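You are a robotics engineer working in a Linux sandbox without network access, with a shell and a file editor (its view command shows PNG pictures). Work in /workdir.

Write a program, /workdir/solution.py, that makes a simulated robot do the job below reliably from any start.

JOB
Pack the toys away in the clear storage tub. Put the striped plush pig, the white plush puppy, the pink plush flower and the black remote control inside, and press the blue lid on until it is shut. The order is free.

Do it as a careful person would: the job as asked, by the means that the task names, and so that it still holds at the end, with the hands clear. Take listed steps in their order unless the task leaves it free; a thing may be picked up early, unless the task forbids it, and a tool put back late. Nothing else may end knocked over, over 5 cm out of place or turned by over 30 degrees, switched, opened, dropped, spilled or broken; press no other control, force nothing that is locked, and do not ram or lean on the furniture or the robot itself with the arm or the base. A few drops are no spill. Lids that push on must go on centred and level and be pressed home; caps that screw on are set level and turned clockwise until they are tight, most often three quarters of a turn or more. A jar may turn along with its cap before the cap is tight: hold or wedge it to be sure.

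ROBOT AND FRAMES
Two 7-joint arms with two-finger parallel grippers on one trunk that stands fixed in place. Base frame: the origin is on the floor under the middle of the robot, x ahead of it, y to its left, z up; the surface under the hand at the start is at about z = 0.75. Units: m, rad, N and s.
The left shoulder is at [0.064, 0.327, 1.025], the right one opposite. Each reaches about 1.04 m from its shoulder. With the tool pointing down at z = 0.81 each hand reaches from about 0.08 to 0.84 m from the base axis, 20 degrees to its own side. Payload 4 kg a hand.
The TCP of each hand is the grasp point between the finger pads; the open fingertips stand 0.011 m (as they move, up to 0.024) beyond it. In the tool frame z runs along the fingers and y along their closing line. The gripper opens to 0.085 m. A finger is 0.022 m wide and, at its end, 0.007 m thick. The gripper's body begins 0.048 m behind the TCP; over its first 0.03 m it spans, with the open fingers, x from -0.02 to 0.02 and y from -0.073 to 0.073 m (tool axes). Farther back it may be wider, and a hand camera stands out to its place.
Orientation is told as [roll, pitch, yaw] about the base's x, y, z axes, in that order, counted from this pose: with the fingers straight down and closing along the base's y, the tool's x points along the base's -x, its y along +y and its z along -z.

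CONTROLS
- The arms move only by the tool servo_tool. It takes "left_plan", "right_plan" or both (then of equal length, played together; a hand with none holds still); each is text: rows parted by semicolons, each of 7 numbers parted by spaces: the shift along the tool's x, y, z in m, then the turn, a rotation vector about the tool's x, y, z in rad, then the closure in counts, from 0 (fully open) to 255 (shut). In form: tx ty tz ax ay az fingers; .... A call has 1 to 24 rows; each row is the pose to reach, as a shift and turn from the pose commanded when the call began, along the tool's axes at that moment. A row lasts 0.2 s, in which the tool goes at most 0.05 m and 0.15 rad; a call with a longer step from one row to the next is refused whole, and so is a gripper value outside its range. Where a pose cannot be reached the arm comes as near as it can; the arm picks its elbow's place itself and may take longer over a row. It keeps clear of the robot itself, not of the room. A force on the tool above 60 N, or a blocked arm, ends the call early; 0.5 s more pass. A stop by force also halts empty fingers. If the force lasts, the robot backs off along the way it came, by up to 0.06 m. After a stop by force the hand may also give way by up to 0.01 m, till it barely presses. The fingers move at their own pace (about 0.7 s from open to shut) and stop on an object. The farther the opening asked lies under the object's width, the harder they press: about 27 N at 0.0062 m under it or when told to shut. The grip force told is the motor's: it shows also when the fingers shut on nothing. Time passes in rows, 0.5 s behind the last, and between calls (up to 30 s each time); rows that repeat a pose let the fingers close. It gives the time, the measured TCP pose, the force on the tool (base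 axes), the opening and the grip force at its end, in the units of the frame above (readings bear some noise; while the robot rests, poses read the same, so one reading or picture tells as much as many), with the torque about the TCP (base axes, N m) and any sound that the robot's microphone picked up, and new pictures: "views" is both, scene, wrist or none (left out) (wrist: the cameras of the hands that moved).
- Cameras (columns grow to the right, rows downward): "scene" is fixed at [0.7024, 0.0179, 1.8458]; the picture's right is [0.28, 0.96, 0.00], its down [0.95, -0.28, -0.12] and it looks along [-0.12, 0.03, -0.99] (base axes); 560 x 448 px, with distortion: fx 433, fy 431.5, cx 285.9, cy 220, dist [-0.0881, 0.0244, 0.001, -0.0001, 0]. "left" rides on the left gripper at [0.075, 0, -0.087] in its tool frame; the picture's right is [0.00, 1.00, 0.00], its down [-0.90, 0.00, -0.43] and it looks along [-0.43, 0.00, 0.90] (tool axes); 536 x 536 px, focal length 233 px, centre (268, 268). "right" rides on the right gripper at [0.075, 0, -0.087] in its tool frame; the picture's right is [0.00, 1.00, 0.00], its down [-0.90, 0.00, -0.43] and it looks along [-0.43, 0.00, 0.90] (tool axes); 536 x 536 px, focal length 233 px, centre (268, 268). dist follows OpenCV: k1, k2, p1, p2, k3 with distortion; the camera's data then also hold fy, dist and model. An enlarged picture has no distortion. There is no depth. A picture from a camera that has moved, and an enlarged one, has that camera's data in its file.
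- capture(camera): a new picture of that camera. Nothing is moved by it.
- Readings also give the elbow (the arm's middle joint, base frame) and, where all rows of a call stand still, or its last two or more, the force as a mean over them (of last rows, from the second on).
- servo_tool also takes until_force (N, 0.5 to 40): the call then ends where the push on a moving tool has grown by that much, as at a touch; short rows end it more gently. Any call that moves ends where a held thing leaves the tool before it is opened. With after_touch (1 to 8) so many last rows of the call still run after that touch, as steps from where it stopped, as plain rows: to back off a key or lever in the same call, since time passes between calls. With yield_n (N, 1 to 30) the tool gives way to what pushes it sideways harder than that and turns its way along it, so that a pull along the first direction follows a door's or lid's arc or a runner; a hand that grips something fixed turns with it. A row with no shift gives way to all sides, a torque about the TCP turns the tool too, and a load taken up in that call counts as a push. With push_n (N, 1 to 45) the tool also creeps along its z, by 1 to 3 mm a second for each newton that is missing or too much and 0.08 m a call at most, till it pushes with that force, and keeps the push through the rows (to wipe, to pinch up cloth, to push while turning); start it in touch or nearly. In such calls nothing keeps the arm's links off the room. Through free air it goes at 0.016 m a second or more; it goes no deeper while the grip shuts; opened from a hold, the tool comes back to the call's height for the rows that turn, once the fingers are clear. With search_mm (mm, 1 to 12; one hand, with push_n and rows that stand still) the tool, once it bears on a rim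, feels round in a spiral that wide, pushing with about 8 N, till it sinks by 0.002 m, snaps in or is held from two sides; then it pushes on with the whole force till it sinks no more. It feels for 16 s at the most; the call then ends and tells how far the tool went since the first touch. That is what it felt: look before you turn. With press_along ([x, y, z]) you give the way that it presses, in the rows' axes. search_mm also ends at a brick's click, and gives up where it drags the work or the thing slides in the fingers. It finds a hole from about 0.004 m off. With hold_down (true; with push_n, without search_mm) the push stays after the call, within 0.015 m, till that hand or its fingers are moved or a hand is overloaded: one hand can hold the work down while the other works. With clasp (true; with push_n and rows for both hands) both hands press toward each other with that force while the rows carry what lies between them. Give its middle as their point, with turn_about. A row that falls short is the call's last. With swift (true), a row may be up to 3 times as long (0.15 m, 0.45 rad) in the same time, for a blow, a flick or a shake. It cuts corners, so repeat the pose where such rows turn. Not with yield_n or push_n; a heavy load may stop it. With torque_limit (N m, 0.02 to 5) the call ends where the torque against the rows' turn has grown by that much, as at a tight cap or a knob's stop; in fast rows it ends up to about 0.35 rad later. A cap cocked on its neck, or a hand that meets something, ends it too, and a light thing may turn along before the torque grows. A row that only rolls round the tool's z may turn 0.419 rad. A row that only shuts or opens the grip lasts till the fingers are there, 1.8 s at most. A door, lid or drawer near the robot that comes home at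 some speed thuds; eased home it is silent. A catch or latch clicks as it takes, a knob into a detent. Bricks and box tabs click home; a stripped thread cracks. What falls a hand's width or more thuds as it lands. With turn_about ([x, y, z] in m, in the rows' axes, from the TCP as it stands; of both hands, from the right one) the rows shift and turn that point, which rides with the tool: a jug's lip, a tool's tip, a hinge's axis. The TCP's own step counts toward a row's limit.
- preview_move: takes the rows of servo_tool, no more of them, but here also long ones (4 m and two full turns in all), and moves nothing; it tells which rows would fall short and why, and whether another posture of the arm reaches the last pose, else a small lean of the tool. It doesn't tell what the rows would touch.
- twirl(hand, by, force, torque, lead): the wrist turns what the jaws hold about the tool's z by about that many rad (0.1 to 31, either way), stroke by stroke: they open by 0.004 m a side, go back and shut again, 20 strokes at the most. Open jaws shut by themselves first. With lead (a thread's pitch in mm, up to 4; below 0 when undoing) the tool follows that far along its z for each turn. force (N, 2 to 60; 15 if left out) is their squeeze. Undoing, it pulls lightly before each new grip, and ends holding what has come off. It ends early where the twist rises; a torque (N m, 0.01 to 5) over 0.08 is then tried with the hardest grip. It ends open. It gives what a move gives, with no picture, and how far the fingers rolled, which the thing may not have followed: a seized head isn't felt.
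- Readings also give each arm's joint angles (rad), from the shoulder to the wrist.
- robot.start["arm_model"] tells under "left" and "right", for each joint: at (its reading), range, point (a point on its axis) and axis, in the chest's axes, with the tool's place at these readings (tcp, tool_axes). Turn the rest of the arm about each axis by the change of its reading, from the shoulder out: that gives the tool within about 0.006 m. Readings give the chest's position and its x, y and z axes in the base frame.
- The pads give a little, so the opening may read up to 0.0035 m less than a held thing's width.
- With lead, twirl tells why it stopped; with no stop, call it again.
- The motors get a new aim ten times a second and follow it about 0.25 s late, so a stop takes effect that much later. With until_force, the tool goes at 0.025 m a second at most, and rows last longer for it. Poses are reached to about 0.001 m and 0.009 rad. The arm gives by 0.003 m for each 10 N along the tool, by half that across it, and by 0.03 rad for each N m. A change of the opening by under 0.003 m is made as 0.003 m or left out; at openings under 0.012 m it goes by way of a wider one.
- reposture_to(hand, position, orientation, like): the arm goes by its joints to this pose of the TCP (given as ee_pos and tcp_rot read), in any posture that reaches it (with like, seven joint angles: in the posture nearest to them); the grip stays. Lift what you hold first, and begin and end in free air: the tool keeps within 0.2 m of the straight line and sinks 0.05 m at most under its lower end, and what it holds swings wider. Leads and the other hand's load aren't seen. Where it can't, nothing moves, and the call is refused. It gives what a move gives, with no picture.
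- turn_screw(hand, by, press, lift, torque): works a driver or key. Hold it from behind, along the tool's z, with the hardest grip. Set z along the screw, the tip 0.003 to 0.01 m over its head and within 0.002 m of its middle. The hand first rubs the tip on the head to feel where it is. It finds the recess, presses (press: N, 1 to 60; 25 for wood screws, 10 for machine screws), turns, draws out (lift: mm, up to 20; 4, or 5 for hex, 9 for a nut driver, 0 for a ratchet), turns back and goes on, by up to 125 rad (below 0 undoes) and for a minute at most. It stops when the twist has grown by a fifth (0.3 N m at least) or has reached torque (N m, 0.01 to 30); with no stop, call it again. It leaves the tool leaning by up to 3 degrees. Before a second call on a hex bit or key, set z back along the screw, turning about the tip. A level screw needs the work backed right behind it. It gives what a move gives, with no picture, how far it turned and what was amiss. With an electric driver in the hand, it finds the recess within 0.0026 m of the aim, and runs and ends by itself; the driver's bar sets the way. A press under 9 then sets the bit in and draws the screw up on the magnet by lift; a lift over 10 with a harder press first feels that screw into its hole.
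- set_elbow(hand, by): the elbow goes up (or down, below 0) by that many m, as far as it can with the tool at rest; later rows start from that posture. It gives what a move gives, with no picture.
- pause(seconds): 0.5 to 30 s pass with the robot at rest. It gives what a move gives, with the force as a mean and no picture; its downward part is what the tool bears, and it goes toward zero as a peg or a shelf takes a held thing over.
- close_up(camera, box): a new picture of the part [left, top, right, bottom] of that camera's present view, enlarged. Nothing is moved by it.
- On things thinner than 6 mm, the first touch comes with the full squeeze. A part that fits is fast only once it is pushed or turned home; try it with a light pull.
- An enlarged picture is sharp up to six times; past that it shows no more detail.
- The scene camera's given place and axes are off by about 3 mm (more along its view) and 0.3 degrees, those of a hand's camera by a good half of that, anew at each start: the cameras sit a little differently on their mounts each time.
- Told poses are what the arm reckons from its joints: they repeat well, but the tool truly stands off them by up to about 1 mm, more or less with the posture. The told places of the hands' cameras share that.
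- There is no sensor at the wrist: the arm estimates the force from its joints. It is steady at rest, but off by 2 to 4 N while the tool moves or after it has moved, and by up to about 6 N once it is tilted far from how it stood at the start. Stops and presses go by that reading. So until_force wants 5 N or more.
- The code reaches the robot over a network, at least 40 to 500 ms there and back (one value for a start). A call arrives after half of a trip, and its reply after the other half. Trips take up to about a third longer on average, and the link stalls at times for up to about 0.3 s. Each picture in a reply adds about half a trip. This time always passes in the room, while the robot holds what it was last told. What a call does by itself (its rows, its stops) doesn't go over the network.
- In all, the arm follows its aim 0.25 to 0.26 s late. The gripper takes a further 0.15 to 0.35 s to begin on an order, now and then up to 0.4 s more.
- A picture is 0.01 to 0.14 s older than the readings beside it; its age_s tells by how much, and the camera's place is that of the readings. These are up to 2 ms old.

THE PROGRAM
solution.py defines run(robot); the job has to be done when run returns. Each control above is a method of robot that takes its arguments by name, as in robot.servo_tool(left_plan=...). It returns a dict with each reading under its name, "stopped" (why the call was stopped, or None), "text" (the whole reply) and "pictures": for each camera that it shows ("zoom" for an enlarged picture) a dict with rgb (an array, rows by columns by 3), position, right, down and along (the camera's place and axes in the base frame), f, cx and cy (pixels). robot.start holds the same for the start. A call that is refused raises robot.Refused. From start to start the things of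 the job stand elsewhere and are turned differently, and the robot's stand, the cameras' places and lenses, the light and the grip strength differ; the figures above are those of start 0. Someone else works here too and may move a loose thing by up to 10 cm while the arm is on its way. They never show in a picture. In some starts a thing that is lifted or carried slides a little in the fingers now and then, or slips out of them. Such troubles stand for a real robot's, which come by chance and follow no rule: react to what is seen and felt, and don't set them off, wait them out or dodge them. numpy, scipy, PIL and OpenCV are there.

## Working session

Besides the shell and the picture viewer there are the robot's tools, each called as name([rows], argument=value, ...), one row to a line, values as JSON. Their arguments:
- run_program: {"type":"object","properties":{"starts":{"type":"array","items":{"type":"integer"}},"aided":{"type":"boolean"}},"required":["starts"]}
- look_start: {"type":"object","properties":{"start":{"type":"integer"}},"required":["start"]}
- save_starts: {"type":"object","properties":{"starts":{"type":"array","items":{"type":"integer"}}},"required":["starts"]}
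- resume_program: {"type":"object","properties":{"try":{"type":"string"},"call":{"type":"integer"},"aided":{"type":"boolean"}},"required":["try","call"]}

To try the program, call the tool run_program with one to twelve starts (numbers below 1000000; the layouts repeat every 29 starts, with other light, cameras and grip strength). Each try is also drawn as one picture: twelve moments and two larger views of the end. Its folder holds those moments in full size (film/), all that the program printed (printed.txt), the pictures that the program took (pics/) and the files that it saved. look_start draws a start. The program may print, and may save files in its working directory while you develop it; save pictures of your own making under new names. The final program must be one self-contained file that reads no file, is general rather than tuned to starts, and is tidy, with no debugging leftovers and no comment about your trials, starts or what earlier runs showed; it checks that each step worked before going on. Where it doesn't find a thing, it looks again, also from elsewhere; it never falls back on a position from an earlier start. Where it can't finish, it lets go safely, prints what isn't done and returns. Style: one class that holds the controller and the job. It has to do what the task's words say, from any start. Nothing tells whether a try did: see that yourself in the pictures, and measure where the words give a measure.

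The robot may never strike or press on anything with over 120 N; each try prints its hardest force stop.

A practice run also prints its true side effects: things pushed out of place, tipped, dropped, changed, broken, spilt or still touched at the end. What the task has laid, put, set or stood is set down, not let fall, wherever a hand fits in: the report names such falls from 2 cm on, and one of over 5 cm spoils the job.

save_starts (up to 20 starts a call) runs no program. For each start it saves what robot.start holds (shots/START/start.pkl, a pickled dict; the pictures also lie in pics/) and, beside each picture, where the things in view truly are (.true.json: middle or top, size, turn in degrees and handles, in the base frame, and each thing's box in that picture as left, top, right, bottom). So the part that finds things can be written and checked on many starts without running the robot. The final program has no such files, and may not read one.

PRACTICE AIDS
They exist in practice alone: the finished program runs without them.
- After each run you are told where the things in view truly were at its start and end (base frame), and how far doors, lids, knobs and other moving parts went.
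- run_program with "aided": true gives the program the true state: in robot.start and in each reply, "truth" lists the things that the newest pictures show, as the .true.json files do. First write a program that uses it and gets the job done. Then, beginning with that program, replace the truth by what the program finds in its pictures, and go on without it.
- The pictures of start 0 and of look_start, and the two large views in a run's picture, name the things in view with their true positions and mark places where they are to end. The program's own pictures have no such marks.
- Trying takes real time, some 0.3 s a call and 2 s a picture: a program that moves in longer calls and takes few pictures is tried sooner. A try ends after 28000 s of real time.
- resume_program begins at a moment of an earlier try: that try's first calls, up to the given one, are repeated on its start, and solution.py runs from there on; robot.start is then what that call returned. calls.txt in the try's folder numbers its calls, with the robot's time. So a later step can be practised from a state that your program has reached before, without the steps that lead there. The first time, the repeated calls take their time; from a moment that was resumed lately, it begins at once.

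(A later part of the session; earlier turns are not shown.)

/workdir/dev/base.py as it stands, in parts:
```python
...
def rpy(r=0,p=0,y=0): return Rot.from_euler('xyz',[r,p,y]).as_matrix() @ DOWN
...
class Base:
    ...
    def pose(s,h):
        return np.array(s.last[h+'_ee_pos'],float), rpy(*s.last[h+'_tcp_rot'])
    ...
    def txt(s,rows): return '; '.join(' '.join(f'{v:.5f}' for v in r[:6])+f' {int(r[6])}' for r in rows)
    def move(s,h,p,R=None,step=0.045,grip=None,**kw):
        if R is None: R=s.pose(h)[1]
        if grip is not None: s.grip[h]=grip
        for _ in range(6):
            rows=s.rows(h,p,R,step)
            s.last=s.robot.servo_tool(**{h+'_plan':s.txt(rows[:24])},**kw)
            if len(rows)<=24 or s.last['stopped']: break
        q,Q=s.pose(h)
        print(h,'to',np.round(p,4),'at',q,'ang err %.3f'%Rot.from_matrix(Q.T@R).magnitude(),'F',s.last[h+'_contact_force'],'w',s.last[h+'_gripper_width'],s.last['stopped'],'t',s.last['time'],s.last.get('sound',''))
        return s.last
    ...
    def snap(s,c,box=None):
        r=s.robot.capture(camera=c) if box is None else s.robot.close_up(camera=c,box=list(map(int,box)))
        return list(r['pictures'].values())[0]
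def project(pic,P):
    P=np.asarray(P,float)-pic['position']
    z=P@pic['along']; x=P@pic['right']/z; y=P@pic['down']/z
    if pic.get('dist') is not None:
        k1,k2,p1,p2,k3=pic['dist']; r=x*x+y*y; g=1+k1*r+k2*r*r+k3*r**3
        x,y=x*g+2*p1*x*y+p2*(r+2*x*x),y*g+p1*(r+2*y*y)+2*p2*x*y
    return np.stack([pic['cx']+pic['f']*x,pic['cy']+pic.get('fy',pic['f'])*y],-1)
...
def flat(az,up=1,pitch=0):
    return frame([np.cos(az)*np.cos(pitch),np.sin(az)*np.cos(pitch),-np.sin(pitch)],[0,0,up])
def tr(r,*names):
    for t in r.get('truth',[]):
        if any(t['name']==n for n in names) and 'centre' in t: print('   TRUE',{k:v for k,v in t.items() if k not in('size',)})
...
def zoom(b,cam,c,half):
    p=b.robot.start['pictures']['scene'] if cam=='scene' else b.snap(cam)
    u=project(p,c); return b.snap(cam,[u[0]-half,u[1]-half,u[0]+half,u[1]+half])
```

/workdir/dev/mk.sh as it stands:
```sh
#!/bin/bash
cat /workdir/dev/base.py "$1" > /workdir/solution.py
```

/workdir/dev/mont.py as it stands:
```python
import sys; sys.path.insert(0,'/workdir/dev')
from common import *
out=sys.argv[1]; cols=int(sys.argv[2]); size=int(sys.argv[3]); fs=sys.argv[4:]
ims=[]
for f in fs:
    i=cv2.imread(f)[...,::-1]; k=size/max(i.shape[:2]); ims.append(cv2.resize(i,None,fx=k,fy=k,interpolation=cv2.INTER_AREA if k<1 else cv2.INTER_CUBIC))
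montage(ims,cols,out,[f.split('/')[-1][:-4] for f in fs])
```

run_program(starts=[0], aided=true)

```text
start 0: the program ran to its end; ended at 194 s after 126 calls; force stops 0; side effects: none; picture: runs/006_start0/film.png
truly, at the start (base frame, m): remote control middle [0.563, 0.327, 0.761], turned -70.0 degrees; storage tub top [0.82, 0.31, 0.753], turned -90.0 degrees; striped plush pig middle [0.5, -0.104, 0.776]; storage tub middle [0.82, 0.31, 0.802], turned -90.0 degrees; plush puppy middle [0.84, 0.081, 0.768]; plush flower middle [0.692, -0.049, 0.768]; drive stick middle [0.582, 0.287, 0.787], turned to -0.0 degrees (shut 0.0, open 25.0); light button middle [0.533, 0.354, 0.764], slid to -0.0 (shut 0.0, open 0.003); artificial plant middle [0.683, 0.084, 0.781], turned -129.0 degrees
truly, at the end (base frame, m): remote control middle [0.563, 0.327, 0.761], turned -70.0 degrees; storage tub top [0.82, 0.31, 0.753], turned -90.0 degrees; striped plush pig middle [0.5, -0.104, 0.776]; storage tub middle [0.82, 0.31, 0.802], turned -90.0 degrees; plush puppy middle [0.84, 0.081, 0.768]; plush flower middle [0.692, -0.049, 0.768]; tub lid middle [0.806, -0.304, 0.755], turned -91.0 degrees; artificial plant middle [0.683, 0.084, 0.781], turned -129.0 degrees; blue pencil case lid middle [1.051, -0.213, 0.774], turned to -0.0 degrees (shut 0.0, open 115.0); blue pencil case middle [1.053, -0.213, 0.759], turned -90.0 degrees; pink box lid middle [1.046, -0.365, 0.778], turned to -0.0 degrees (shut 0.0, open 115.0); pink box middle [1.048, -0.365, 0.761], turned -90.0 degrees; drive stick middle [0.582, 0.287, 0.787], turned to -0.0 degrees (shut 0.0, open 25.0); clear pencil case lid middle [1.044, -0.015, 0.776], turned to -0.0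 degrees (shut 0.0, open 115.0); screwdriver middle [1.048, -0.037, 0.76], turned -90.0 degrees; clear pencil case middle [1.046, -0.015, 0.76], turned -91.0 degrees
truly, parts that move: drive stick turns from 0 (shut) to 25 (open) degrees: -0 at the start, -0 to -0 on the way, -0 at the end; light button slides from 0 (shut) to 3 (open) mm: -0 at the start, -0 to -0 on the way, -0 at the end; pink box lid turns from 0 (shut) to 115 (open) degrees: -0 at the start, -0 to -0 on the way, -0 at the end; blue pencil case lid turns from 0 (shut) to 115 (open) degrees: -0 at the start, -0 to -0 on the way, -0 at the end; clear pencil case lid turns from 0 (shut) to 115 (open) degrees: -0 at the start, -0 to -0 on the way, -0 at the end

PROBE [ 0.716 -0.226] 0.0108 True
right to [ 0.7159 -0.2259  0.792 ] at [ 0.7152 -0.2258  0.7917] ang err 0.004 F [1.8, -1.3, -0.3] w 0.0 None t 178.8 
PROBE r 135 0.107
right to [ 0.7194 -0.2294  0.792 ] at [ 0.7192 -0.2289  0.7918] ang err 0.007 F [0.3, 0.3, -0.8] w 0.0 None t 179.6 
right to [ 0.7194 -0.2294  0.765 ] at [ 0.7204 -0.2296  0.7844] ang err 0.006 F [0.9, 0.1, 0.1] w 0.0 stopped in row 8 (right hand): the force on the tool changed by as much as was asked; the commanded pose now lies on the row's line, as far along as the tool got t 181.8 
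PROBE [ 0.719 -0.229] 0.0109 True
right to [ 0.7194 -0.2294  0.792 ] at [ 0.7184 -0.2297  0.7914] ang err 0.007 F [1.9, 0.7, -1.2] w 0.0 None t 182.8 
PROBE r 135 0.102
right to [ 0.7229 -0.2329  0.792 ] at [ 0.7238 -0.2329  0.7929] ang err 0.007 F [0.9, 0.1, -2.9] w 0.0 None t 183.7 
right to [ 0.7229 -0.2329  0.765 ] at [ 0.7231 -0.2328  0.7843] ang err 0.002 F [1.8, -0.7, 0.5] w 0.0 stopped in row 6 (right hand): the force on the tool changed by as much as was asked; the commanded pose now lies on the row's line, as far along as the tool got t 185.5 
PROBE [ 0.723 -0.233] 0.0108 True
right to [ 0.7229 -0.2329  0.792 ] at [ 0.7233 -0.232   0.7927] ang err 0.003 F [1.3, -2.3, -1.3] w 0.0 None t 186.4 
PROBE r 135 0.097
right to [ 0.7265 -0.2365  0.792 ] at [ 0.7266 -0.2379  0.7911] ang err 0.006 F [1.1, 0.0, 0.4] w 0.0 None t 187.4 
right to [ 0.7265 -0.2365  0.765 ] at [ 0.7259 -0.2365  0.7843] ang err 0.006 F [0.4, -0.4, 1.0] w 0.0 stopped in row 7 (right hand): the force on the tool changed by as much as was asked; the commanded pose now lies on the row's line, as far along as the tool got t 189.5 
PROBE [ 0.726 -0.236] 0.0108 True
right to [ 0.7265 -0.2365  0.792 ] at [ 0.7264 -0.2361  0.7922] ang err 0.008 F [2.2, -1.5, -0.9] w 0.0 None t 190.3 
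PROBE r 135 0.092
right to [ 0.73  -0.24   0.792] at [ 0.7294 -0.2402  0.7913] ang err 0.006 F [2.0, -1.6, -0.8] w 0.0 None t 191.2 
right to [ 0.73  -0.24   0.765] at [ 0.7303 -0.2404  0.7843] ang err 0.004 F [1.1, -1.2, 0.6] w 0.0 stopped in row 8 (right hand): the force on the tool changed by as much as was asked; the commanded pose now lies on the row's line, as far along as the tool got t 193.3 
PROBE [ 0.73 -0.24] 0.0108 True
right to [ 0.73  -0.24   0.792] at [ 0.7299 -0.2396  0.7925] ang err 0.008 F [0.8, -1.4, -1.4] w 0.0 None t 194.2 
   TRUE {'name': 'tub lid', 'centre': [0.806, -0.304, 0.755], 'yaw': -91.0, 'tilt': 0, 'foot_top_z': [0.75, 0.761]}
```

```bash
cd /workdir; grep -E "PROBE|TRUE" runs/006_start0/printed.txt | awk '/PROBE r/{printf "%s  ",$0;next}1'
```

```text
PROBE [ 0.5 -0.4] 0.0001 True
PROBE [ 0.5  -0.43] 0.0002 True
PROBE [ 0.5   -0.445] -0.0001 True
PROBE [ 0.5   -0.455] 0.0 True
PROBE [ 0.5   -0.465] -0.0088 False
PROBE [ 0.5   -0.475] -0.009 False
PROBE r -90 0.119  PROBE [ 0.8   -0.436] 0.0109 True
PROBE r -90 0.115  PROBE [ 0.8   -0.432] 0.0109 True
PROBE r -90 0.111  PROBE [ 0.8   -0.428] 0.0111 True
PROBE r -90 0.107  PROBE [ 0.8   -0.424] 0.011 True
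PROBE r -90 0.103  PROBE [ 0.8  -0.42] 0.0109 True
PROBE r -90 0.099  PROBE [ 0.8   -0.416] 0.0108 True
PROBE r -90 0.095  PROBE [ 0.8   -0.412] 0.0109 True
PROBE r -135 0.152  PROBE [ 0.688 -0.422] -0.0001 True
PROBE r -135 0.147  PROBE [ 0.691 -0.419] 0.0001 True
PROBE r -135 0.142  PROBE [ 0.695 -0.415] 0.0001 True
PROBE r -135 0.137  PROBE [ 0.698 -0.412] 0.0002 True
PROBE r -135 0.132  PROBE [ 0.702 -0.408] -0.0001 True
PROBE r -135 0.127  PROBE [ 0.705 -0.405] 0.0053 True
PROBE r -135 0.122  PROBE [ 0.709 -0.401] 0.0108 True
PROBE r -135 0.117  PROBE [ 0.712 -0.398] 0.0107 True
PROBE r -135 0.112  PROBE [ 0.716 -0.394] 0.0109 True
PROBE r -135 0.107  PROBE [ 0.719 -0.391] 0.0109 True
PROBE r -135 0.102  PROBE [ 0.723 -0.387] 0.011 True
PROBE r -135 0.097  PROBE [ 0.726 -0.384] 0.0109 True
PROBE r -135 0.092  PROBE [ 0.73 -0.38] 0.0109 True
PROBE r 135 0.152  PROBE [ 0.688 -0.198] -0.0002 True
PROBE r 135 0.147  PROBE [ 0.691 -0.201] 0.0 True
PROBE r 135 0.142  PROBE [ 0.695 -0.205] -0.0001 True
PROBE r 135 0.137  PROBE [ 0.698 -0.208] 0.0001 True
PROBE r 135 0.132  PROBE [ 0.702 -0.212] 0.0049 True
PROBE r 135 0.127  PROBE [ 0.705 -0.215] 0.0109 True
PROBE r 135 0.122  PROBE [ 0.709 -0.219] 0.0109 True
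PROBE r 135 0.117  PROBE [ 0.712 -0.222] 0.0106 True
PROBE r 135 0.112  PROBE [ 0.716 -0.226] 0.0108 True
PROBE r 135 0.107  PROBE [ 0.719 -0.229] 0.0109 True
PROBE r 135 0.102  PROBE [ 0.723 -0.233] 0.0108 True
PROBE r 135 0.097  PROBE [ 0.726 -0.236] 0.0108 True
PROBE r 135 0.092  PROBE [ 0.73 -0.24] 0.0108 True
   TRUE {'name': 'tub lid', 'centre': [0.806, -0.304, 0.755], 'yaw': -91.0, 'tilt': 0, 'foot_top_z': [0.75, 0.761]}
```

```bash
cd /workdir/dev; cat > e5.py <<'E'
def run(robot):
    b=Base(robot)
    p,R=b.pose('right'); R=rpy(0,0,-np.pi/2)
    p[2]=0.769
    for k in range(1,9):
        b.move('right',p+[0,-0.01*k,0],R,step=0.005)
        tr(robot.capture(camera='scene'),'tub lid')
    b.snap('right')
E
./mk.sh e5.py; sed -i 's/def move(s,h,p,R=None/def move(s,h,p,R=None/' base.py
```

```text
(no output)
```

resume_program(try="runs/005_start0", call=9, aided=true)

```text
start 0: the program ran to its end; ended at 34 s after 17 calls; force stops 0; side effects: tub/cap is still touched; picture: runs/007_start0/film.png
truly, at the start (base frame, m): remote control middle [0.563, 0.327, 0.761], turned -70.0 degrees; storage tub top [0.82, 0.31, 0.753], turned -90.0 degrees; striped plush pig middle [0.5, -0.104, 0.776]; storage tub middle [0.82, 0.31, 0.802], turned -90.0 degrees; plush puppy middle [0.84, 0.081, 0.768]; plush flower middle [0.692, -0.049, 0.768]; drive stick middle [0.582, 0.287, 0.787], turned to -0.0 degrees (shut 0.0, open 25.0); light button middle [0.533, 0.354, 0.764], slid to -0.0 (shut 0.0, open 0.003); artificial plant middle [0.683, 0.084, 0.781], turned -129.0 degrees
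truly, at the end (base frame, m): remote control middle [0.563, 0.327, 0.761], turned -70.0 degrees; storage tub top [0.82, 0.31, 0.753], turned -90.0 degrees; striped plush pig middle [0.5, -0.104, 0.776]; storage tub middle [0.82, 0.31, 0.802], turned -90.0 degrees; plush puppy middle [0.84, 0.081, 0.768]; plush flower middle [0.692, -0.049, 0.768]; tub lid middle [0.45, -0.39, 0.755], turned -91.0 degrees; drive stick middle [0.582, 0.287, 0.787], turned to -0.0 degrees (shut 0.0, open 25.0)
truly, parts that move: drive stick turns from 0 (shut) to 25 (open) degrees: -0 at the start, -0 to -0 on the way, -0 at the end; light button slides from 0 (shut) to 3 (open) mm: -0 at the start, -0 to -0 on the way, -0 at the end; pink box lid turns from 0 (shut) to 115 (open) degrees: -0 at the start, -0 to -0 on the way, -0 at the end; blue pencil case lid turns from 0 (shut) to 115 (open) degrees: -0 at the start, -0 to -0 on the way, -0 at the end; clear pencil case lid turns from 0 (shut) to 115 (open) degrees: -0 at the start, -0 to -0 on the way, -0 at the end
right to [ 0.4204 -0.3215  0.769 ] at [ 0.419  -0.3192  0.7709] ang err 0.010 F [1.3, 5.0, 13.9] w 0.0861 None t 24.0 
   TRUE {'name': 'tub lid', 'centre': [0.45, -0.319, 0.755], 'yaw': -90.0, 'tilt': 0, 'foot_top_z': [0.75, 0.761]}
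right to [ 0.4204 -0.3315  0.769 ] at [ 0.4205 -0.3341  0.7709] ang err 0.014 F [1.8, -0.6, 16.2] w 0.0864 None t 25.5 
   TRUE {'name': 'tub lid', 'centre': [0.451, -0.334, 0.755], 'yaw': -91.0, 'tilt': 0, 'foot_top_z': [0.75, 0.761]}
right to [ 0.4204 -0.3415  0.769 ] at [ 0.421  -0.3414  0.7707] ang err 0.012 F [-0.3, 1.3, 21.7] w 0.0864 None t 26.7 
   TRUE {'name': 'tub lid', 'centre': [0.454, -0.341, 0.755], 'yaw': -91.0, 'tilt': 0, 'foot_top_z': [0.75, 0.761]}
right to [ 0.4204 -0.3515  0.769 ] at [ 0.422  -0.3456  0.7707] ang err 0.010 F [-0.4, 10.0, 24.7] w 0.0864 None t 28.2 
   TRUE {'name': 'tub lid', 'centre': [0.455, -0.345, 0.755], 'yaw': -90.0, 'tilt': 0, 'foot_top_z': [0.75, 0.761]}
right to [ 0.4204 -0.3615  0.769 ] at [ 0.4211 -0.3672  0.7701] ang err 0.008 F [3.8, -1.1, 28.2] w 0.0868 None t 30.0 
   TRUE {'name': 'tub lid', 'centre': [0.453, -0.366, 0.755], 'yaw': -91.0, 'tilt': 0, 'foot_top_z': [0.75, 0.761]}
right to [ 0.4204 -0.3715  0.769 ] at [ 0.4216 -0.3672  0.77  ] ang err 0.003 F [5.2, 7.8, 29.3] w 0.0868 None t 31.0 
   TRUE {'name': 'tub lid', 'centre': [0.453, -0.366, 0.755], 'yaw': -91.0, 'tilt': 0, 'foot_top_z': [0.75, 0.761]}
right to [ 0.4204 -0.3815  0.769 ] at [ 0.4192 -0.3851  0.7701] ang err 0.007 F [2.6, 0.5, 32.3] w 0.0868 None t 32.5 
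   TRUE {'name': 'tub lid', 'centre': [0.45, -0.384, 0.755], 'yaw': -92.0, 'tilt': 0, 'foot_top_z': [0.75, 0.761]}
right to [ 0.4204 -0.3915  0.769 ] at [ 0.4196 -0.3915  0.7698] ang err 0.011 F [1.6, 3.1, 35.1] w 0.0872 None t 33.8 
   TRUE {'name': 'tub lid', 'centre': [0.45, -0.39, 0.755], 'yaw': -91.0, 'tilt': 0, 'foot_top_z': [0.75, 0.761]}
```

```bash
cd /workdir/dev; cat > e6.py <<'E'
def run(robot):
    b=Base(robot); b.grip['right']=255
    p,F=b.pose('right')
    F=Rot.from_euler('z',-1,degrees=True).as_matrix()@flat(np.radians(70),-1)
    off=np.array([0.4462-0.45,-0.367+0.235,0]); off=Rot.from_euler('z',-1,degrees=True).apply(off)
    b.move('right',[0.6,-0.2,0.95],F,step=0.03)
    g=np.array([0.82,0.31,0.95])+off
    b.move('right',g,F,step=0.03)
    print(b.last['text'])
    tr(robot.capture(camera='scene'),'tub lid','storage tub')
    b.move('left',[0.5,0.42,0.95],rpy(0,0,np.pi/2))
    L=flat(np.radians(-20),1,0.25)
    b.move('left',[0.6,0.40,0.86],rpy(0,-1.25,0)@Rot.from_euler('z',-1.57).as_matrix())
    zoom(b,'left',[0.82,0.31,0.93],110)
    b.move('right',g-[0,0,0.075],F,step=0.03)
    zoom(b,'left',[0.82,0.31,0.86],110)
    zoom(b,'scene',[0.82,0.31,0.86],70)
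    tr(robot.capture(camera='scene'),'tub lid','storage tub')
    b.move('right',g-[0,0,0.105],F,step=0.002,until_force=5)
    tr(robot.capture(camera='scene'),'tub lid','storage tub')
    zoom(b,'left',[0.82,0.31,0.86],110)
    zoom(b,'right',[0.82,0.31,0.86],200)
E
cat > mkr.sh <<'E'
#!/bin/bash
# resume helper: arm_model and scene come from the saved start
cat /workdir/dev/base.py "$1" > /workdir/solution.py
E
python3 - <<'E'
s=open('base.py').read()
s=s.replace("p=b.robot.start['pictures']['scene'] if cam=='scene' else b.snap(cam)","p=b.snap(cam)")
open('base.py','w').write(s)
E
./mk.sh e6.py
```

```text
(no output)
```

resume_program(try="runs/005_start0", call=25, aided=true)

```text
start 0: the program ran to its end; ended at 58 s after 19 calls; force stops 0; side effects: tub is still touched; tub/cap is still touched; picture: runs/008_start0/film.png
truly, at the start (base frame, m): remote control middle [0.563, 0.327, 0.761], turned -70.0 degrees; storage tub top [0.82, 0.31, 0.753], turned -90.0 degrees; striped plush pig middle [0.5, -0.104, 0.776]; storage tub middle [0.82, 0.31, 0.802], turned -90.0 degrees; plush puppy middle [0.84, 0.081, 0.768]; plush flower middle [0.692, -0.049, 0.768]; drive stick middle [0.582, 0.287, 0.787], turned to -0.0 degrees (shut 0.0, open 25.0); light button middle [0.533, 0.354, 0.764], slid to -0.0 (shut 0.0, open 0.003); artificial plant middle [0.683, 0.084, 0.781], turned -129.0 degrees
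truly, at the end (base frame, m): remote control middle [0.563, 0.327, 0.761], turned -70.0 degrees; storage tub top [0.82, 0.31, 0.753], turned -90.0 degrees; striped plush pig middle [0.5, -0.104, 0.776]; storage tub middle [0.82, 0.31, 0.802], turned -90.0 degrees; plush puppy middle [0.84, 0.081, 0.768]; plush flower middle [0.692, -0.049, 0.768]; tub lid middle [0.821, 0.31, 0.86], turned -91.0 degrees; drive stick middle [0.582, 0.287, 0.787], turned to -0.0 degrees (shut 0.0, open 25.0); artificial plant middle [0.683, 0.084, 0.781], turned -129.0 degrees; clear pencil case lid middle [1.044, -0.015, 0.776], turned to -0.0 degrees (shut 0.0, open 115.0); clear pencil case middle [1.046, -0.015, 0.76], turned -91.0 degrees; screwdriver middle [1.048, -0.037, 0.76], turned -90.0 degrees; front wheels middle [0.95, 0.496, 0.781], turned to 6.0 degrees (shut 0.0, open 360.0); battery cover middle [0.95, 0.544, 0.794], turned -90.0 degrees; radio car middle [0.95, 0.548, 0.773], turned -90.0 degrees; rear wheels middle [0.95, 0.599, 0.788], turned to 0.0 degrees (shut 0.0, open 360.0)
truly, parts that move: drive stick turns from 0 (shut) to 25 (open) degrees: -0 at the start, -0 to -0 on the way, -0 at the end; light button slides from 0 (shut) to 3 (open) mm: -0 at the start, -0 to -0 on the way, -0 at the end; clear pencil case lid turns from 0 (shut) to 115 (open) degrees: -0 at the start, -0 to -0 on the way, -0 at the end; front wheels turns from 0 (shut) to 360 (open) degrees: 6 at the start, 6 to 6 on the way, 6 at the end; rear wheels turns from 0 (shut) to 360 (open) degrees: 0 at the start, 0 to 0 on the way, 0 at the end
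right to [ 0.6  -0.2   0.95] at [ 0.601  -0.1997  0.9498] ang err 0.004 F [4.1, -0.9, -3.8] w 0.0112 None t 42.7 
right to [0.8139 0.1781 0.95  ] at [0.8133 0.1781 0.9497] ang err 0.006 F [4.9, -1.5, -2.3] w 0.0108 None t 46.5 
time: 46.5
left_ee_pos: [0.3997, 0.3997, 1.1008]
left_tcp_rot: [0.0, 0.0, 1.571]
left_contact_force: [-1.0, 0.5, -0.4]
left_ft_torque: [0.07, 0.0, 0.12]
left_gripper_width: 0.0852
left_finger_force: 0.2
left_joint angles: [-0.072, 0.079, 0.148, 1.602, -0.012, 1.463, 1.791]
left_elbow: [0.093, 0.3379, 1.444]
right_ee_pos: [0.8133, 0.1781, 0.9497]
right_tcp_rot: [-1.567, -0.004, 2.774]
right_contact_force: [4.9, -1.5, -2.3]
right_ft_torque: [0.31, 0.13, 0.6]
right_gripper_width: 0.0108
right_finger_force: 26.7
right_joint angles: [0.169, 1.41, -0.524, 0.757, -1.546, 0.777, 0.73]
right_elbow: [0.47, -0.2659, 1.095]
right joints allow a turn about the tool's z of: [3.665, -2.269]
chest position: [-0.0, 0.0001, 1.0248]
chest axes: [[1.0, 0.0001, 0.0], [-0.0001, 1.0, 0.0], [0.0, 0.0, 1.0]]
   TRUE {'name': 'storage tub', 'centre': [0.82, 0.31, 0.802], 'yaw': -90.0, 'tilt': 0, 'foot_top_z': [0.75, 0.854]}
   TRUE {'name': 'tub lid', 'centre': [0.82, 0.31, 0.94], 'yaw': -91.0, 'tilt': 5, 'foot_top_z': [0.924, 0.956]}
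left to [0.5  0.42 0.95] at [0.5001 0.42   0.9494] ang err 0.005 F [0.1, 0.1, -1.1] w 0.0852 None t 48.4 
left to [0.6  0.4  0.86] at [0.6003 0.3996 0.8614] ang err 0.004 F [0.5, 0.3, -0.5] w 0.0852 None t 51.8 
right to [0.8139 0.1781 0.875 ] at [0.8148 0.178  0.8755] ang err 0.006 F [3.9, -1.0, -0.9] w 0.0108 None t 53.6 
   TRUE {'name': 'storage tub', 'centre': [0.82, 0.31, 0.802], 'yaw': -90.0, 'tilt': 0, 'foot_top_z': [0.75, 0.854]}
   TRUE {'name': 'tub lid', 'centre': [0.822, 0.31, 0.866], 'yaw': -91.0, 'tilt': 5, 'foot_top_z': [0.848, 0.883]}
right to [0.8139 0.1781 0.845 ] at [0.8143 0.1776 0.8647] ang err 0.006 F [5.2, -0.3, 1.8] w 0.0108 stopped in row 9 (right hand): the force on the tool changed by as much as was asked; the commanded pose now lies on the row's line, as far along as the tool got t 57.2 
   TRUE {'name': 'storage tub', 'centre': [0.82, 0.31, 0.802], 'yaw': -90.0, 'tilt': 0, 'foot_top_z': [0.75, 0.854]}
   TRUE {'name': 'tub lid', 'centre': [0.821, 0.31, 0.86], 'yaw': -91.0, 'tilt': 3, 'foot_top_z': [0.848, 0.872]}
```

```bash
cd /workdir; python3 dev/mont.py v/b.png 3 600 $(ls runs/008_start0/pics/*zoom.png | grep -v 000_); cat runs/008_start0/calls.txt | tail -22
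```

```text
23 39.8 s servo_tool
24 40.0 s capture
25 40.2 s capture
26 42.7 s servo_tool
27 46.5 s servo_tool
28 46.6 s capture
29 48.4 s servo_tool
30 51.8 s servo_tool
31 51.9 s capture
32 52.1 s close_up
33 53.6 s servo_tool
34 53.8 s capture
35 54.0 s close_up
36 54.2 s capture
37 54.4 s close_up
38 54.7 s capture
39 57.2 s servo_tool
40 57.4 s capture
41 57.6 s capture
42 57.8 s close_up
43 58.0 s capture
44 58.3 s close_up
```

View /workdir/v/b.png

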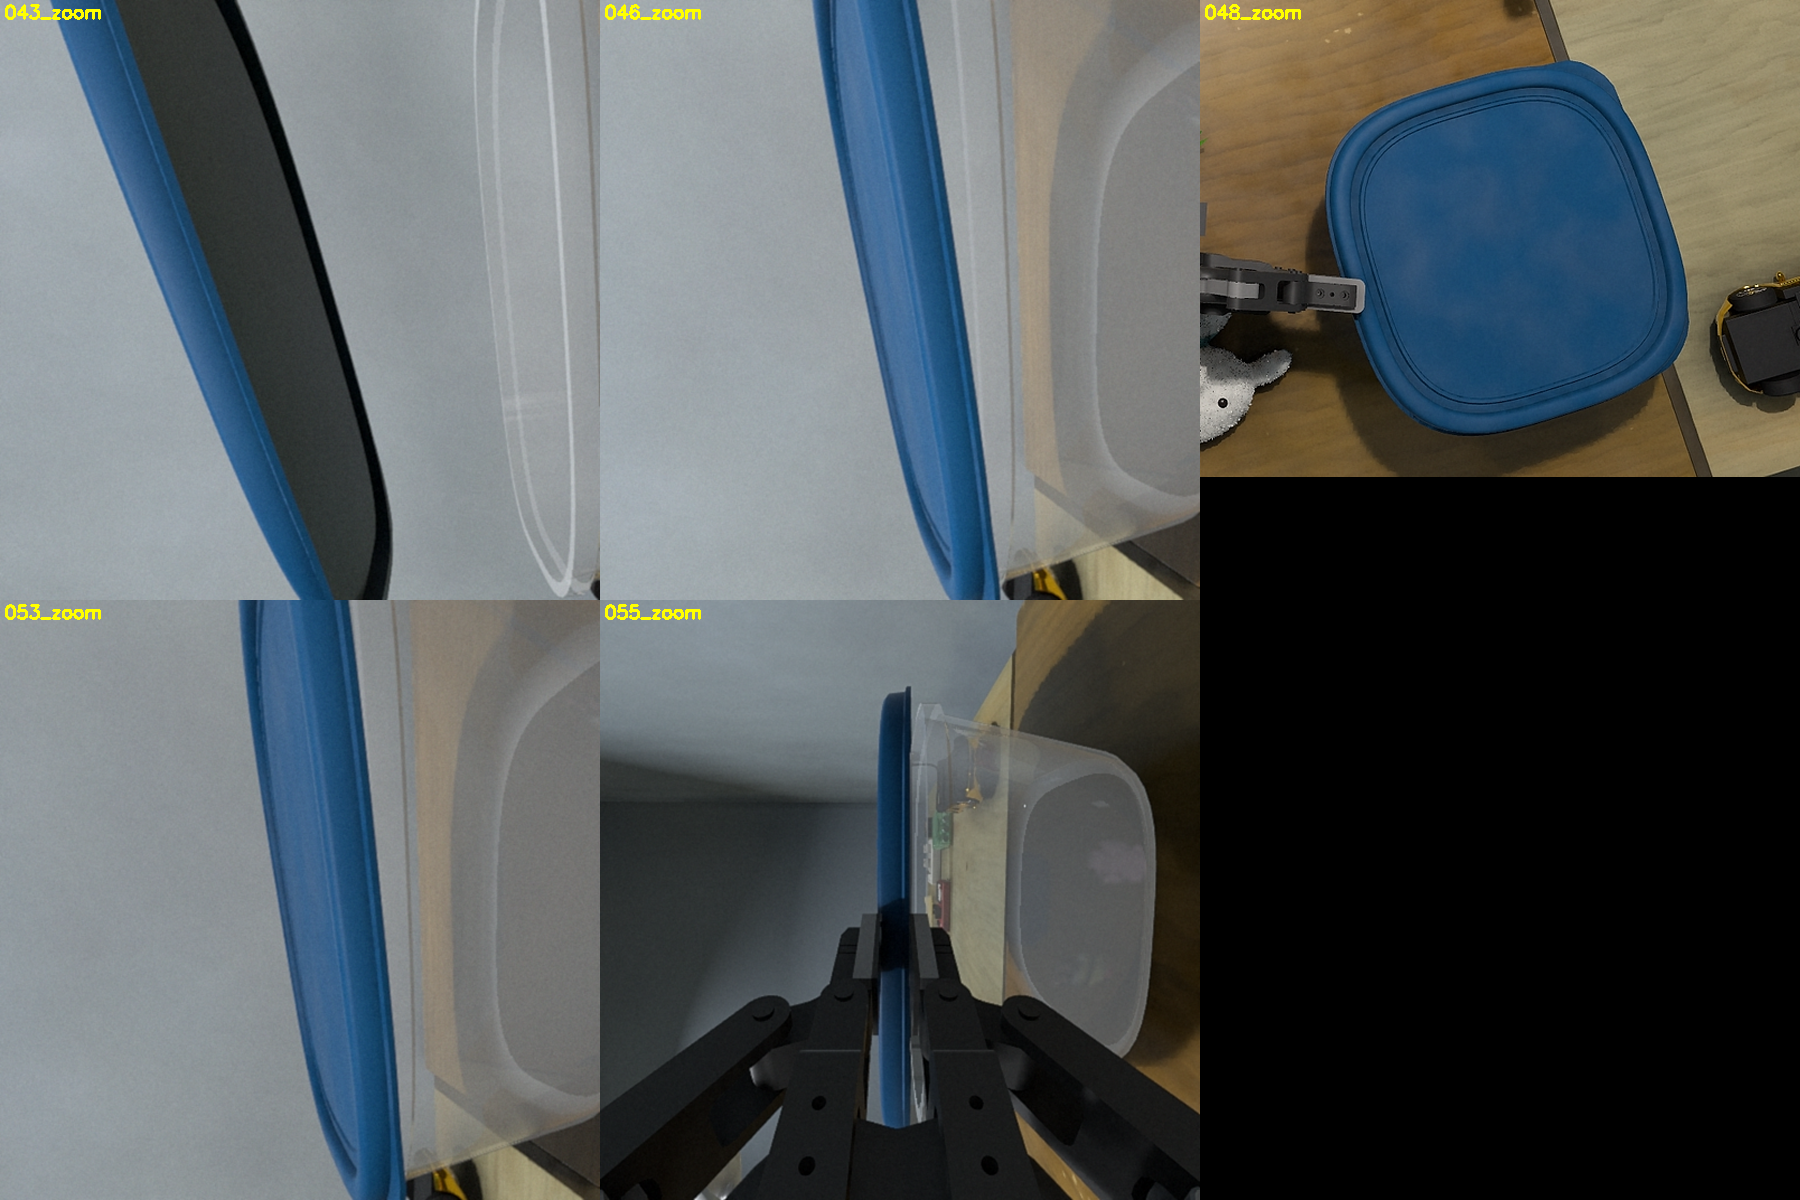

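```bash
cd /workdir/dev; cat > e7.py <<'E'
def run(robot):
    b=Base(robot); b.grip['right']=255
    b.last=robot.pause(seconds=0.5)
    p,F=b.pose('right')
    b.move('right',p+[0,0,0.004],F,grip=200)
    tr(robot.capture(camera='scene'),'tub lid','storage tub')
    b.move('right',p+[0,0,0.004]-F[:,2]*0.03,F,step=0.004)
    tr(robot.capture(camera='scene'),'tub lid','storage tub')
    zoom(b,'right',[0.82,0.31,0.86],200)
    zoom(b,'left',[0.82,0.31,0.86],150)
    b.move('right',p+[0,0,0.1]-F[:,2]*0.15,F)
    zoom(b,'scene',[0.82,0.31,0.86],70)
    b.move('left',[0.6,0.36,0.96],rpy(0,-1.25,0)@Rot.from_euler('z',-1.57).as_matrix())
    R=rpy(0,-0.25,0)@Rot.from_euler('z',-1.57).as_matrix()
    b.move('left',[0.815,0.31,0.92],R,grip=255)
    b.move('left',[0.815,0.31,0.89],R)
    b.move('left',[0.815,0.31,0.86],R,step=0.002,until_force=5)
    for k in range(12):
        p,_=b.pose('left')
        b.last=robot.servo_tool(left_plan=b.txt([np.r_[R.T@[0,0,-0.0012],0,0,0,255]]*3))
        print(b.last['left_ee_pos'],b.last['left_contact_force'],[l for l in b.last['text'].split('\n') if not l.startswith(('left','right','chest','time'))])
        tr(robot.capture(camera='scene'),'tub lid')
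    b.move('left',[0.815,0.31,0.95],R)
    tr(robot.capture(camera='scene'),'tub lid','storage tub')
    zoom(b,'scene',[0.82,0.31,0.86],70)
    zoom(b,'right',[0.82,0.31,0.86],120)
E
./mk.sh e7.py
```

```text
(no output)
```

resume_program(try="runs/008_start0", call=44, aided=true)

```text
start 0: the program crashed; ended at 64 s after 9 calls; force stops 0; side effects: tub is still touched; tub/cap is still touched; picture: runs/009_start0/film.png
truly, at the start (base frame, m): remote control middle [0.563, 0.327, 0.761], turned -70.0 degrees; storage tub top [0.82, 0.31, 0.753], turned -90.0 degrees; striped plush pig middle [0.5, -0.104, 0.776]; storage tub middle [0.82, 0.31, 0.802], turned -90.0 degrees; plush puppy middle [0.84, 0.081, 0.768]; plush flower middle [0.692, -0.049, 0.768]; drive stick middle [0.582, 0.287, 0.787], turned to -0.0 degrees (shut 0.0, open 25.0); light button middle [0.533, 0.354, 0.764], slid to -0.0 (shut 0.0, open 0.003); artificial plant middle [0.683, 0.084, 0.781], turned -129.0 degrees
truly, at the end (base frame, m): remote control middle [0.563, 0.327, 0.761], turned -70.0 degrees; storage tub top [0.817, 0.282, 0.753], turned -93.0 degrees; striped plush pig middle [0.5, -0.104, 0.776]; storage tub middle [0.817, 0.282, 0.802], turned -93.0 degrees; plush puppy middle [0.84, 0.081, 0.768]; plush flower middle [0.692, -0.049, 0.768]; tub lid middle [0.818, 0.282, 0.86], turned -94.0 degrees; drive stick middle [0.582, 0.287, 0.787], turned to -0.0 degrees (shut 0.0, open 25.0); artificial plant middle [0.683, 0.084, 0.781], turned -129.0 degrees; clear pencil case lid middle [1.044, -0.015, 0.776], turned to -0.0 degrees (shut 0.0, open 115.0); clear pencil case middle [1.046, -0.015, 0.76], turned -91.0 degrees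; screwdriver middle [1.048, -0.037, 0.76], turned -90.0 degrees; front wheels middle [0.95, 0.496, 0.781], turned to 6.0 degrees (shut 0.0, open 360.0); battery cover middle [0.95, 0.544, 0.794], turned -90.0 degrees; radio car middle [0.95, 0.548, 0.773], turned -90.0 degrees; rear wheels middle [0.95, 0.599, 0.788], turned to 0.0 degrees (shut 0.0, open 360.0)
truly, parts that move: drive stick turns from 0 (shut) to 25 (open) degrees: -0 at the start, -0 to -0 on the way, -0 at the end; light button slides from 0 (shut) to 3 (open) mm: -0 at the start, -0 to -0 on the way, -0 at the end; clear pencil case lid turns from 0 (shut) to 115 (open) degrees: -0 at the start, -0 to -0 on the way, -0 at the end; front wheels turns from 0 (shut) to 360 (open) degrees: 6 at the start, 6 to 6 on the way, 6 at the end; rear wheels turns from 0 (shut) to 360 (open) degrees: 0 at the start, 0 to 0 on the way, 0 at the end
right to [0.8148 0.1779 0.8687] at [0.814  0.1781 0.8687] ang err 0.001 F [4.5, -0.6, -0.4] w 0.0175 None t 60.8 
   TRUE {'name': 'storage tub', 'centre': [0.82, 0.31, 0.802], 'yaw': -90.0, 'tilt': 0, 'foot_top_z': [0.75, 0.854]}
   TRUE {'name': 'tub lid', 'centre': [0.821, 0.31, 0.86], 'yaw': -91.0, 'tilt': 3, 'foot_top_z': [0.848, 0.872]}
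right to [0.804  0.1499 0.8686] at [0.8043 0.1497 0.8687] ang err 0.001 F [5.6, 1.4, -0.3] w 0.0179 None t 63.3 
   TRUE {'name': 'storage tub', 'centre': [0.817, 0.282, 0.802], 'yaw': -93.0, 'tilt': 0, 'foot_top_z': [0.75, 0.854]}
   TRUE {'name': 'tub lid', 'centre': [0.818, 0.282, 0.86], 'yaw': -94.0, 'tilt': 3, 'foot_top_z': [0.848, 0.872]}
Traceback (most recent call last):
  File "solution.py", line 127, in run
    zoom(b,'left',[0.82,0.31,0.86],150)
    ~~~~^^^^^^^^^^^^^^^^^^^^^^^^^^^^^^^
  File "solution.py", line 117, in zoom
    u=project(p,c); return b.snap(cam,[u[0]-half,u[1]-half,u[0]+half,u[1]+half])
                           ~~~~~~^^^^^^^^^^^^^^^^^^^^^^^^^^^^^^^^^^^^^^^^^^^^^^^
  File "solution.py", line 35, in snap
    r=s.robot.capture(camera=c) if box is None else s.robot.close_up(camera=c,box=list(map(int,box)))
                                                    ~~~~~~~~~~~~~~~~^^^^^^^^^^^^^^^^^^^^^^^^^^^^^^^^^
Refused: -6 is not a number from 0 to 536
```

```bash
cd /workdir/dev; python3 - <<'E'
s=open('base.py').read()
s=s.replace("u=project(p,c); return","h,w=p['rgb'].shape[:2]; u=np.clip(project(p,c),half,[w-half,h-half]); return")
s+='''
def extra(r): return [l for l in r['text'].split('\\n') if not l.startswith(('left_','right_','chest','time','left joints','right joints','truth'))]
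'''
open('base.py','w').write(s)
E
cat > e7.py <<'E'
def run(robot):
    b=Base(robot); b.grip['right']=255
    b.last=robot.pause(seconds=0.5)
    b.move('left',[0.6,0.36,0.96],rpy(0,-1.25,0)@Rot.from_euler('z',-1.57).as_matrix())
    R=rpy(0,-0.3,0)@Rot.from_euler('z',-1.57).as_matrix()
    b.move('left',[0.815,0.39,0.92],R,grip=255)
    b.move('left',[0.815,0.39,0.89],R)
    b.move('left',[0.815,0.39,0.86],R,step=0.002,until_force=5)
    b.last=robot.servo_tool(left_plan=b.txt([np.r_[R.T@[0,0,-0.0015],0,0,0,255]]*3)); print(b.last['left_contact_force'])
    p,F=b.pose('right')
    b.move('right',p+[0,0,0.004],F,grip=200)
    tr(robot.capture(camera='scene'),'tub lid','storage tub')
    b.move('right',p+[0,0,0.004]-F[:,2]*0.03,F,step=0.004); print(extra(b.last))
    tr(robot.capture(camera='scene'),'tub lid','storage tub')
    zoom(b,'right',[0.82,0.31,0.86],200)
    b.move('left',[0.815,0.39,0.90],R)
    tr(robot.capture(camera='scene'),'tub lid','storage tub')
    b.move('left',[0.815,0.31,0.90],R)
    b.move('left',[0.815,0.31,0.89],R)
    b.move('left',[0.815,0.31,0.86],R,step=0.002,until_force=5)
    for k in range(14):
        p,_=b.pose('left')
        b.last=robot.servo_tool(left_plan=b.txt([np.r_[R.T@[0,0,-0.001],0,0,0,255]]*3))
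        print(b.last['left_ee_pos'],b.last['left_contact_force'],extra(b.last))
        tr(robot.capture(camera='scene'),'tub lid')
    b.move('left',[0.815,0.31,0.95],R)
    tr(robot.capture(camera='scene'),'tub lid','storage tub')
    zoom(b,'scene',[0.82,0.31,0.86],70)
    zoom(b,'right',[0.82,0.31,0.86],200)
E
./mk.sh e7.py
```

```text
(no output)
```

resume_program(try="runs/008_start0", call=44, aided=true)

```text
start 0: the program ran to its end; ended at 106 s after 51 calls; force stops 0; side effects: none; picture: runs/010_start0/film.png
truly, at the start (base frame, m): remote control middle [0.563, 0.327, 0.761], turned -70.0 degrees; storage tub top [0.82, 0.31, 0.753], turned -90.0 degrees; striped plush pig middle [0.5, -0.104, 0.776]; storage tub middle [0.82, 0.31, 0.802], turned -90.0 degrees; plush puppy middle [0.84, 0.081, 0.768]; plush flower middle [0.692, -0.049, 0.768]; drive stick middle [0.582, 0.287, 0.787], turned to -0.0 degrees (shut 0.0, open 25.0); light button middle [0.533, 0.354, 0.764], slid to -0.0 (shut 0.0, open 0.003); artificial plant middle [0.683, 0.084, 0.781], turned -129.0 degrees
truly, at the end (base frame, m): remote control middle [0.563, 0.327, 0.761], turned -70.0 degrees; storage tub top [0.821, 0.31, 0.753], turned -90.0 degrees; striped plush pig middle [0.5, -0.104, 0.776]; storage tub middle [0.821, 0.31, 0.802], turned -90.0 degrees; plush puppy middle [0.84, 0.081, 0.768]; plush flower middle [0.692, -0.049, 0.768]; tub lid middle [0.82, 0.309, 0.856], turned -92.0 degrees; artificial plant middle [0.683, 0.084, 0.781], turned -129.0 degrees; drive stick middle [0.582, 0.287, 0.787], turned to -0.0 degrees (shut 0.0, open 25.0); front wheels middle [0.95, 0.496, 0.781], turned to 6.0 degrees (shut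 0.0, open 360.0); clear pencil case lid middle [1.044, -0.015, 0.776], turned to -0.0 degrees (shut 0.0, open 115.0); battery cover middle [0.95, 0.544, 0.794], turned -90.0 degrees; clear pencil case middle [1.046, -0.015, 0.76], turned -91.0 degrees; screwdriver middle [1.048, -0.037, 0.76], turned -90.0 degrees; radio car middle [0.95, 0.548, 0.773], turned -90.0 degrees; rear wheels middle [0.95, 0.599, 0.788], turned to 0.0 degrees (shut 0.0, open 360.0)
truly, parts that move: drive stick turns from 0 (shut) to 25 (open) degrees: -0 at the start, -0 to -0 on the way, -0 at the end; light button slides from 0 (shut) to 3 (open) mm: -0 at the start, -0 to -0 on the way, -0 at the end; clear pencil case lid turns from 0 (shut) to 115 (open) degrees: -0 at the start, -0 to -0 on the way, -0 at the end; front wheels turns from 0 (shut) to 360 (open) degrees: 6 at the start, 6 to 6 on the way, 6 at the end; rear wheels turns from 0 (shut) to 360 (open) degrees: 0 at the start, 0 to 0 on the way, 0 at the end
, 0.309, 0.856], 'yaw': -91.0, 'tilt': 0, 'foot_top_z': [0.85, 0.861]}
[0.8154, 0.3094, 0.8828] [-0.2, -0.1, 2.1] []
   TRUE {'name': 'tub lid', 'centre': [0.82, 0.309, 0.856], 'yaw': -91.0, 'tilt': 0, 'foot_top_z': [0.85, 0.861]}
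[0.8154, 0.3094, 0.8827] [-0.8, -0.1, 3.2] []
   TRUE {'name': 'tub lid', 'centre': [0.82, 0.309, 0.856], 'yaw': -91.0, 'tilt': 0, 'foot_top_z': [0.85, 0.861]}
[0.8155, 0.3094, 0.8827] [-1.3, -0.3, 4.2] []
   TRUE {'name': 'tub lid', 'centre': [0.82, 0.309, 0.856], 'yaw': -91.0, 'tilt': 0, 'foot_top_z': [0.85, 0.861]}
[0.8155, 0.3095, 0.8827] [-1.8, -0.1, 5.3] []
   TRUE {'name': 'tub lid', 'centre': [0.82, 0.309, 0.856], 'yaw': -91.0, 'tilt': 0, 'foot_top_z': [0.85, 0.861]}
[0.8156, 0.3095, 0.8827] [-2.4, -0.3, 6.3] []
   TRUE {'name': 'tub lid', 'centre': [0.82, 0.309, 0.856], 'yaw': -91.0, 'tilt': 0, 'foot_top_z': [0.85, 0.861]}
[0.8158, 0.3095, 0.8827] [-2.5, -0.2, 7.4] []
   TRUE {'name': 'tub lid', 'centre': [0.82, 0.309, 0.856], 'yaw': -91.0, 'tilt': 0, 'foot_top_z': [0.85, 0.861]}
[0.8158, 0.3095, 0.8827] [-1.2, -0.3, 8.0] []
   TRUE {'name': 'tub lid', 'centre': [0.82, 0.309, 0.856], 'yaw': -91.0, 'tilt': 0, 'foot_top_z': [0.85, 0.861]}
[0.8158, 0.3096, 0.8827] [-1.5, -0.3, 9.0] []
   TRUE {'name': 'tub lid', 'centre': [0.82, 0.309, 0.856], 'yaw': -91.0, 'tilt': 0, 'foot_top_z': [0.85, 0.861]}
[0.816, 0.3096, 0.8825] [-1.9, -0.3, 10.0] []
   TRUE {'name': 'tub lid', 'centre': [0.821, 0.309, 0.856], 'yaw': -91.0, 'tilt': 0, 'foot_top_z': [0.85, 0.861]}
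[0.816, 0.3096, 0.8825] [-2.3, -0.3, 11.1] []
   TRUE {'name': 'tub lid', 'centre': [0.821, 0.309, 0.856], 'yaw': -91.0, 'tilt': 0, 'foot_top_z': [0.85, 0.861]}
[0.8161, 0.3096, 0.8825] [-2.6, -0.4, 12.2] []
   TRUE {'name': 'tub lid', 'centre': [0.821, 0.309, 0.856], 'yaw': -91.0, 'tilt': 0, 'foot_top_z': [0.85, 0.861]}
[0.8162, 0.3096, 0.8825] [-3.1, -0.2, 13.2] []
   TRUE {'name': 'tub lid', 'centre': [0.821, 0.309, 0.856], 'yaw': -92.0, 'tilt': 0, 'foot_top_z': [0.85, 0.861]}
[0.8163, 0.3096, 0.8825] [-4.0, -0.2, 15.4] []
   TRUE {'name': 'tub lid', 'centre': [0.821, 0.309, 0.856], 'yaw': -92.0, 'tilt': 0, 'foot_top_z': [0.85, 0.861]}
left to [0.815 0.31  0.95 ] at [0.8146 0.3089 0.9343] ang err 0.010 F [-0.6, -0.8, -0.3] w 0.0 None t 104.5 
   TRUE {'name': 'storage tub', 'centre': [0.821, 0.31, 0.802], 'yaw': -90.0, 'tilt': 0, 'foot_top_z': [0.75, 0.854]}
   TRUE {'name': 'tub lid', 'centre': [0.82, 0.309, 0.856], 'yaw': -92.0, 'tilt': 0, 'foot_top_z': [0.85, 0.861]}
```

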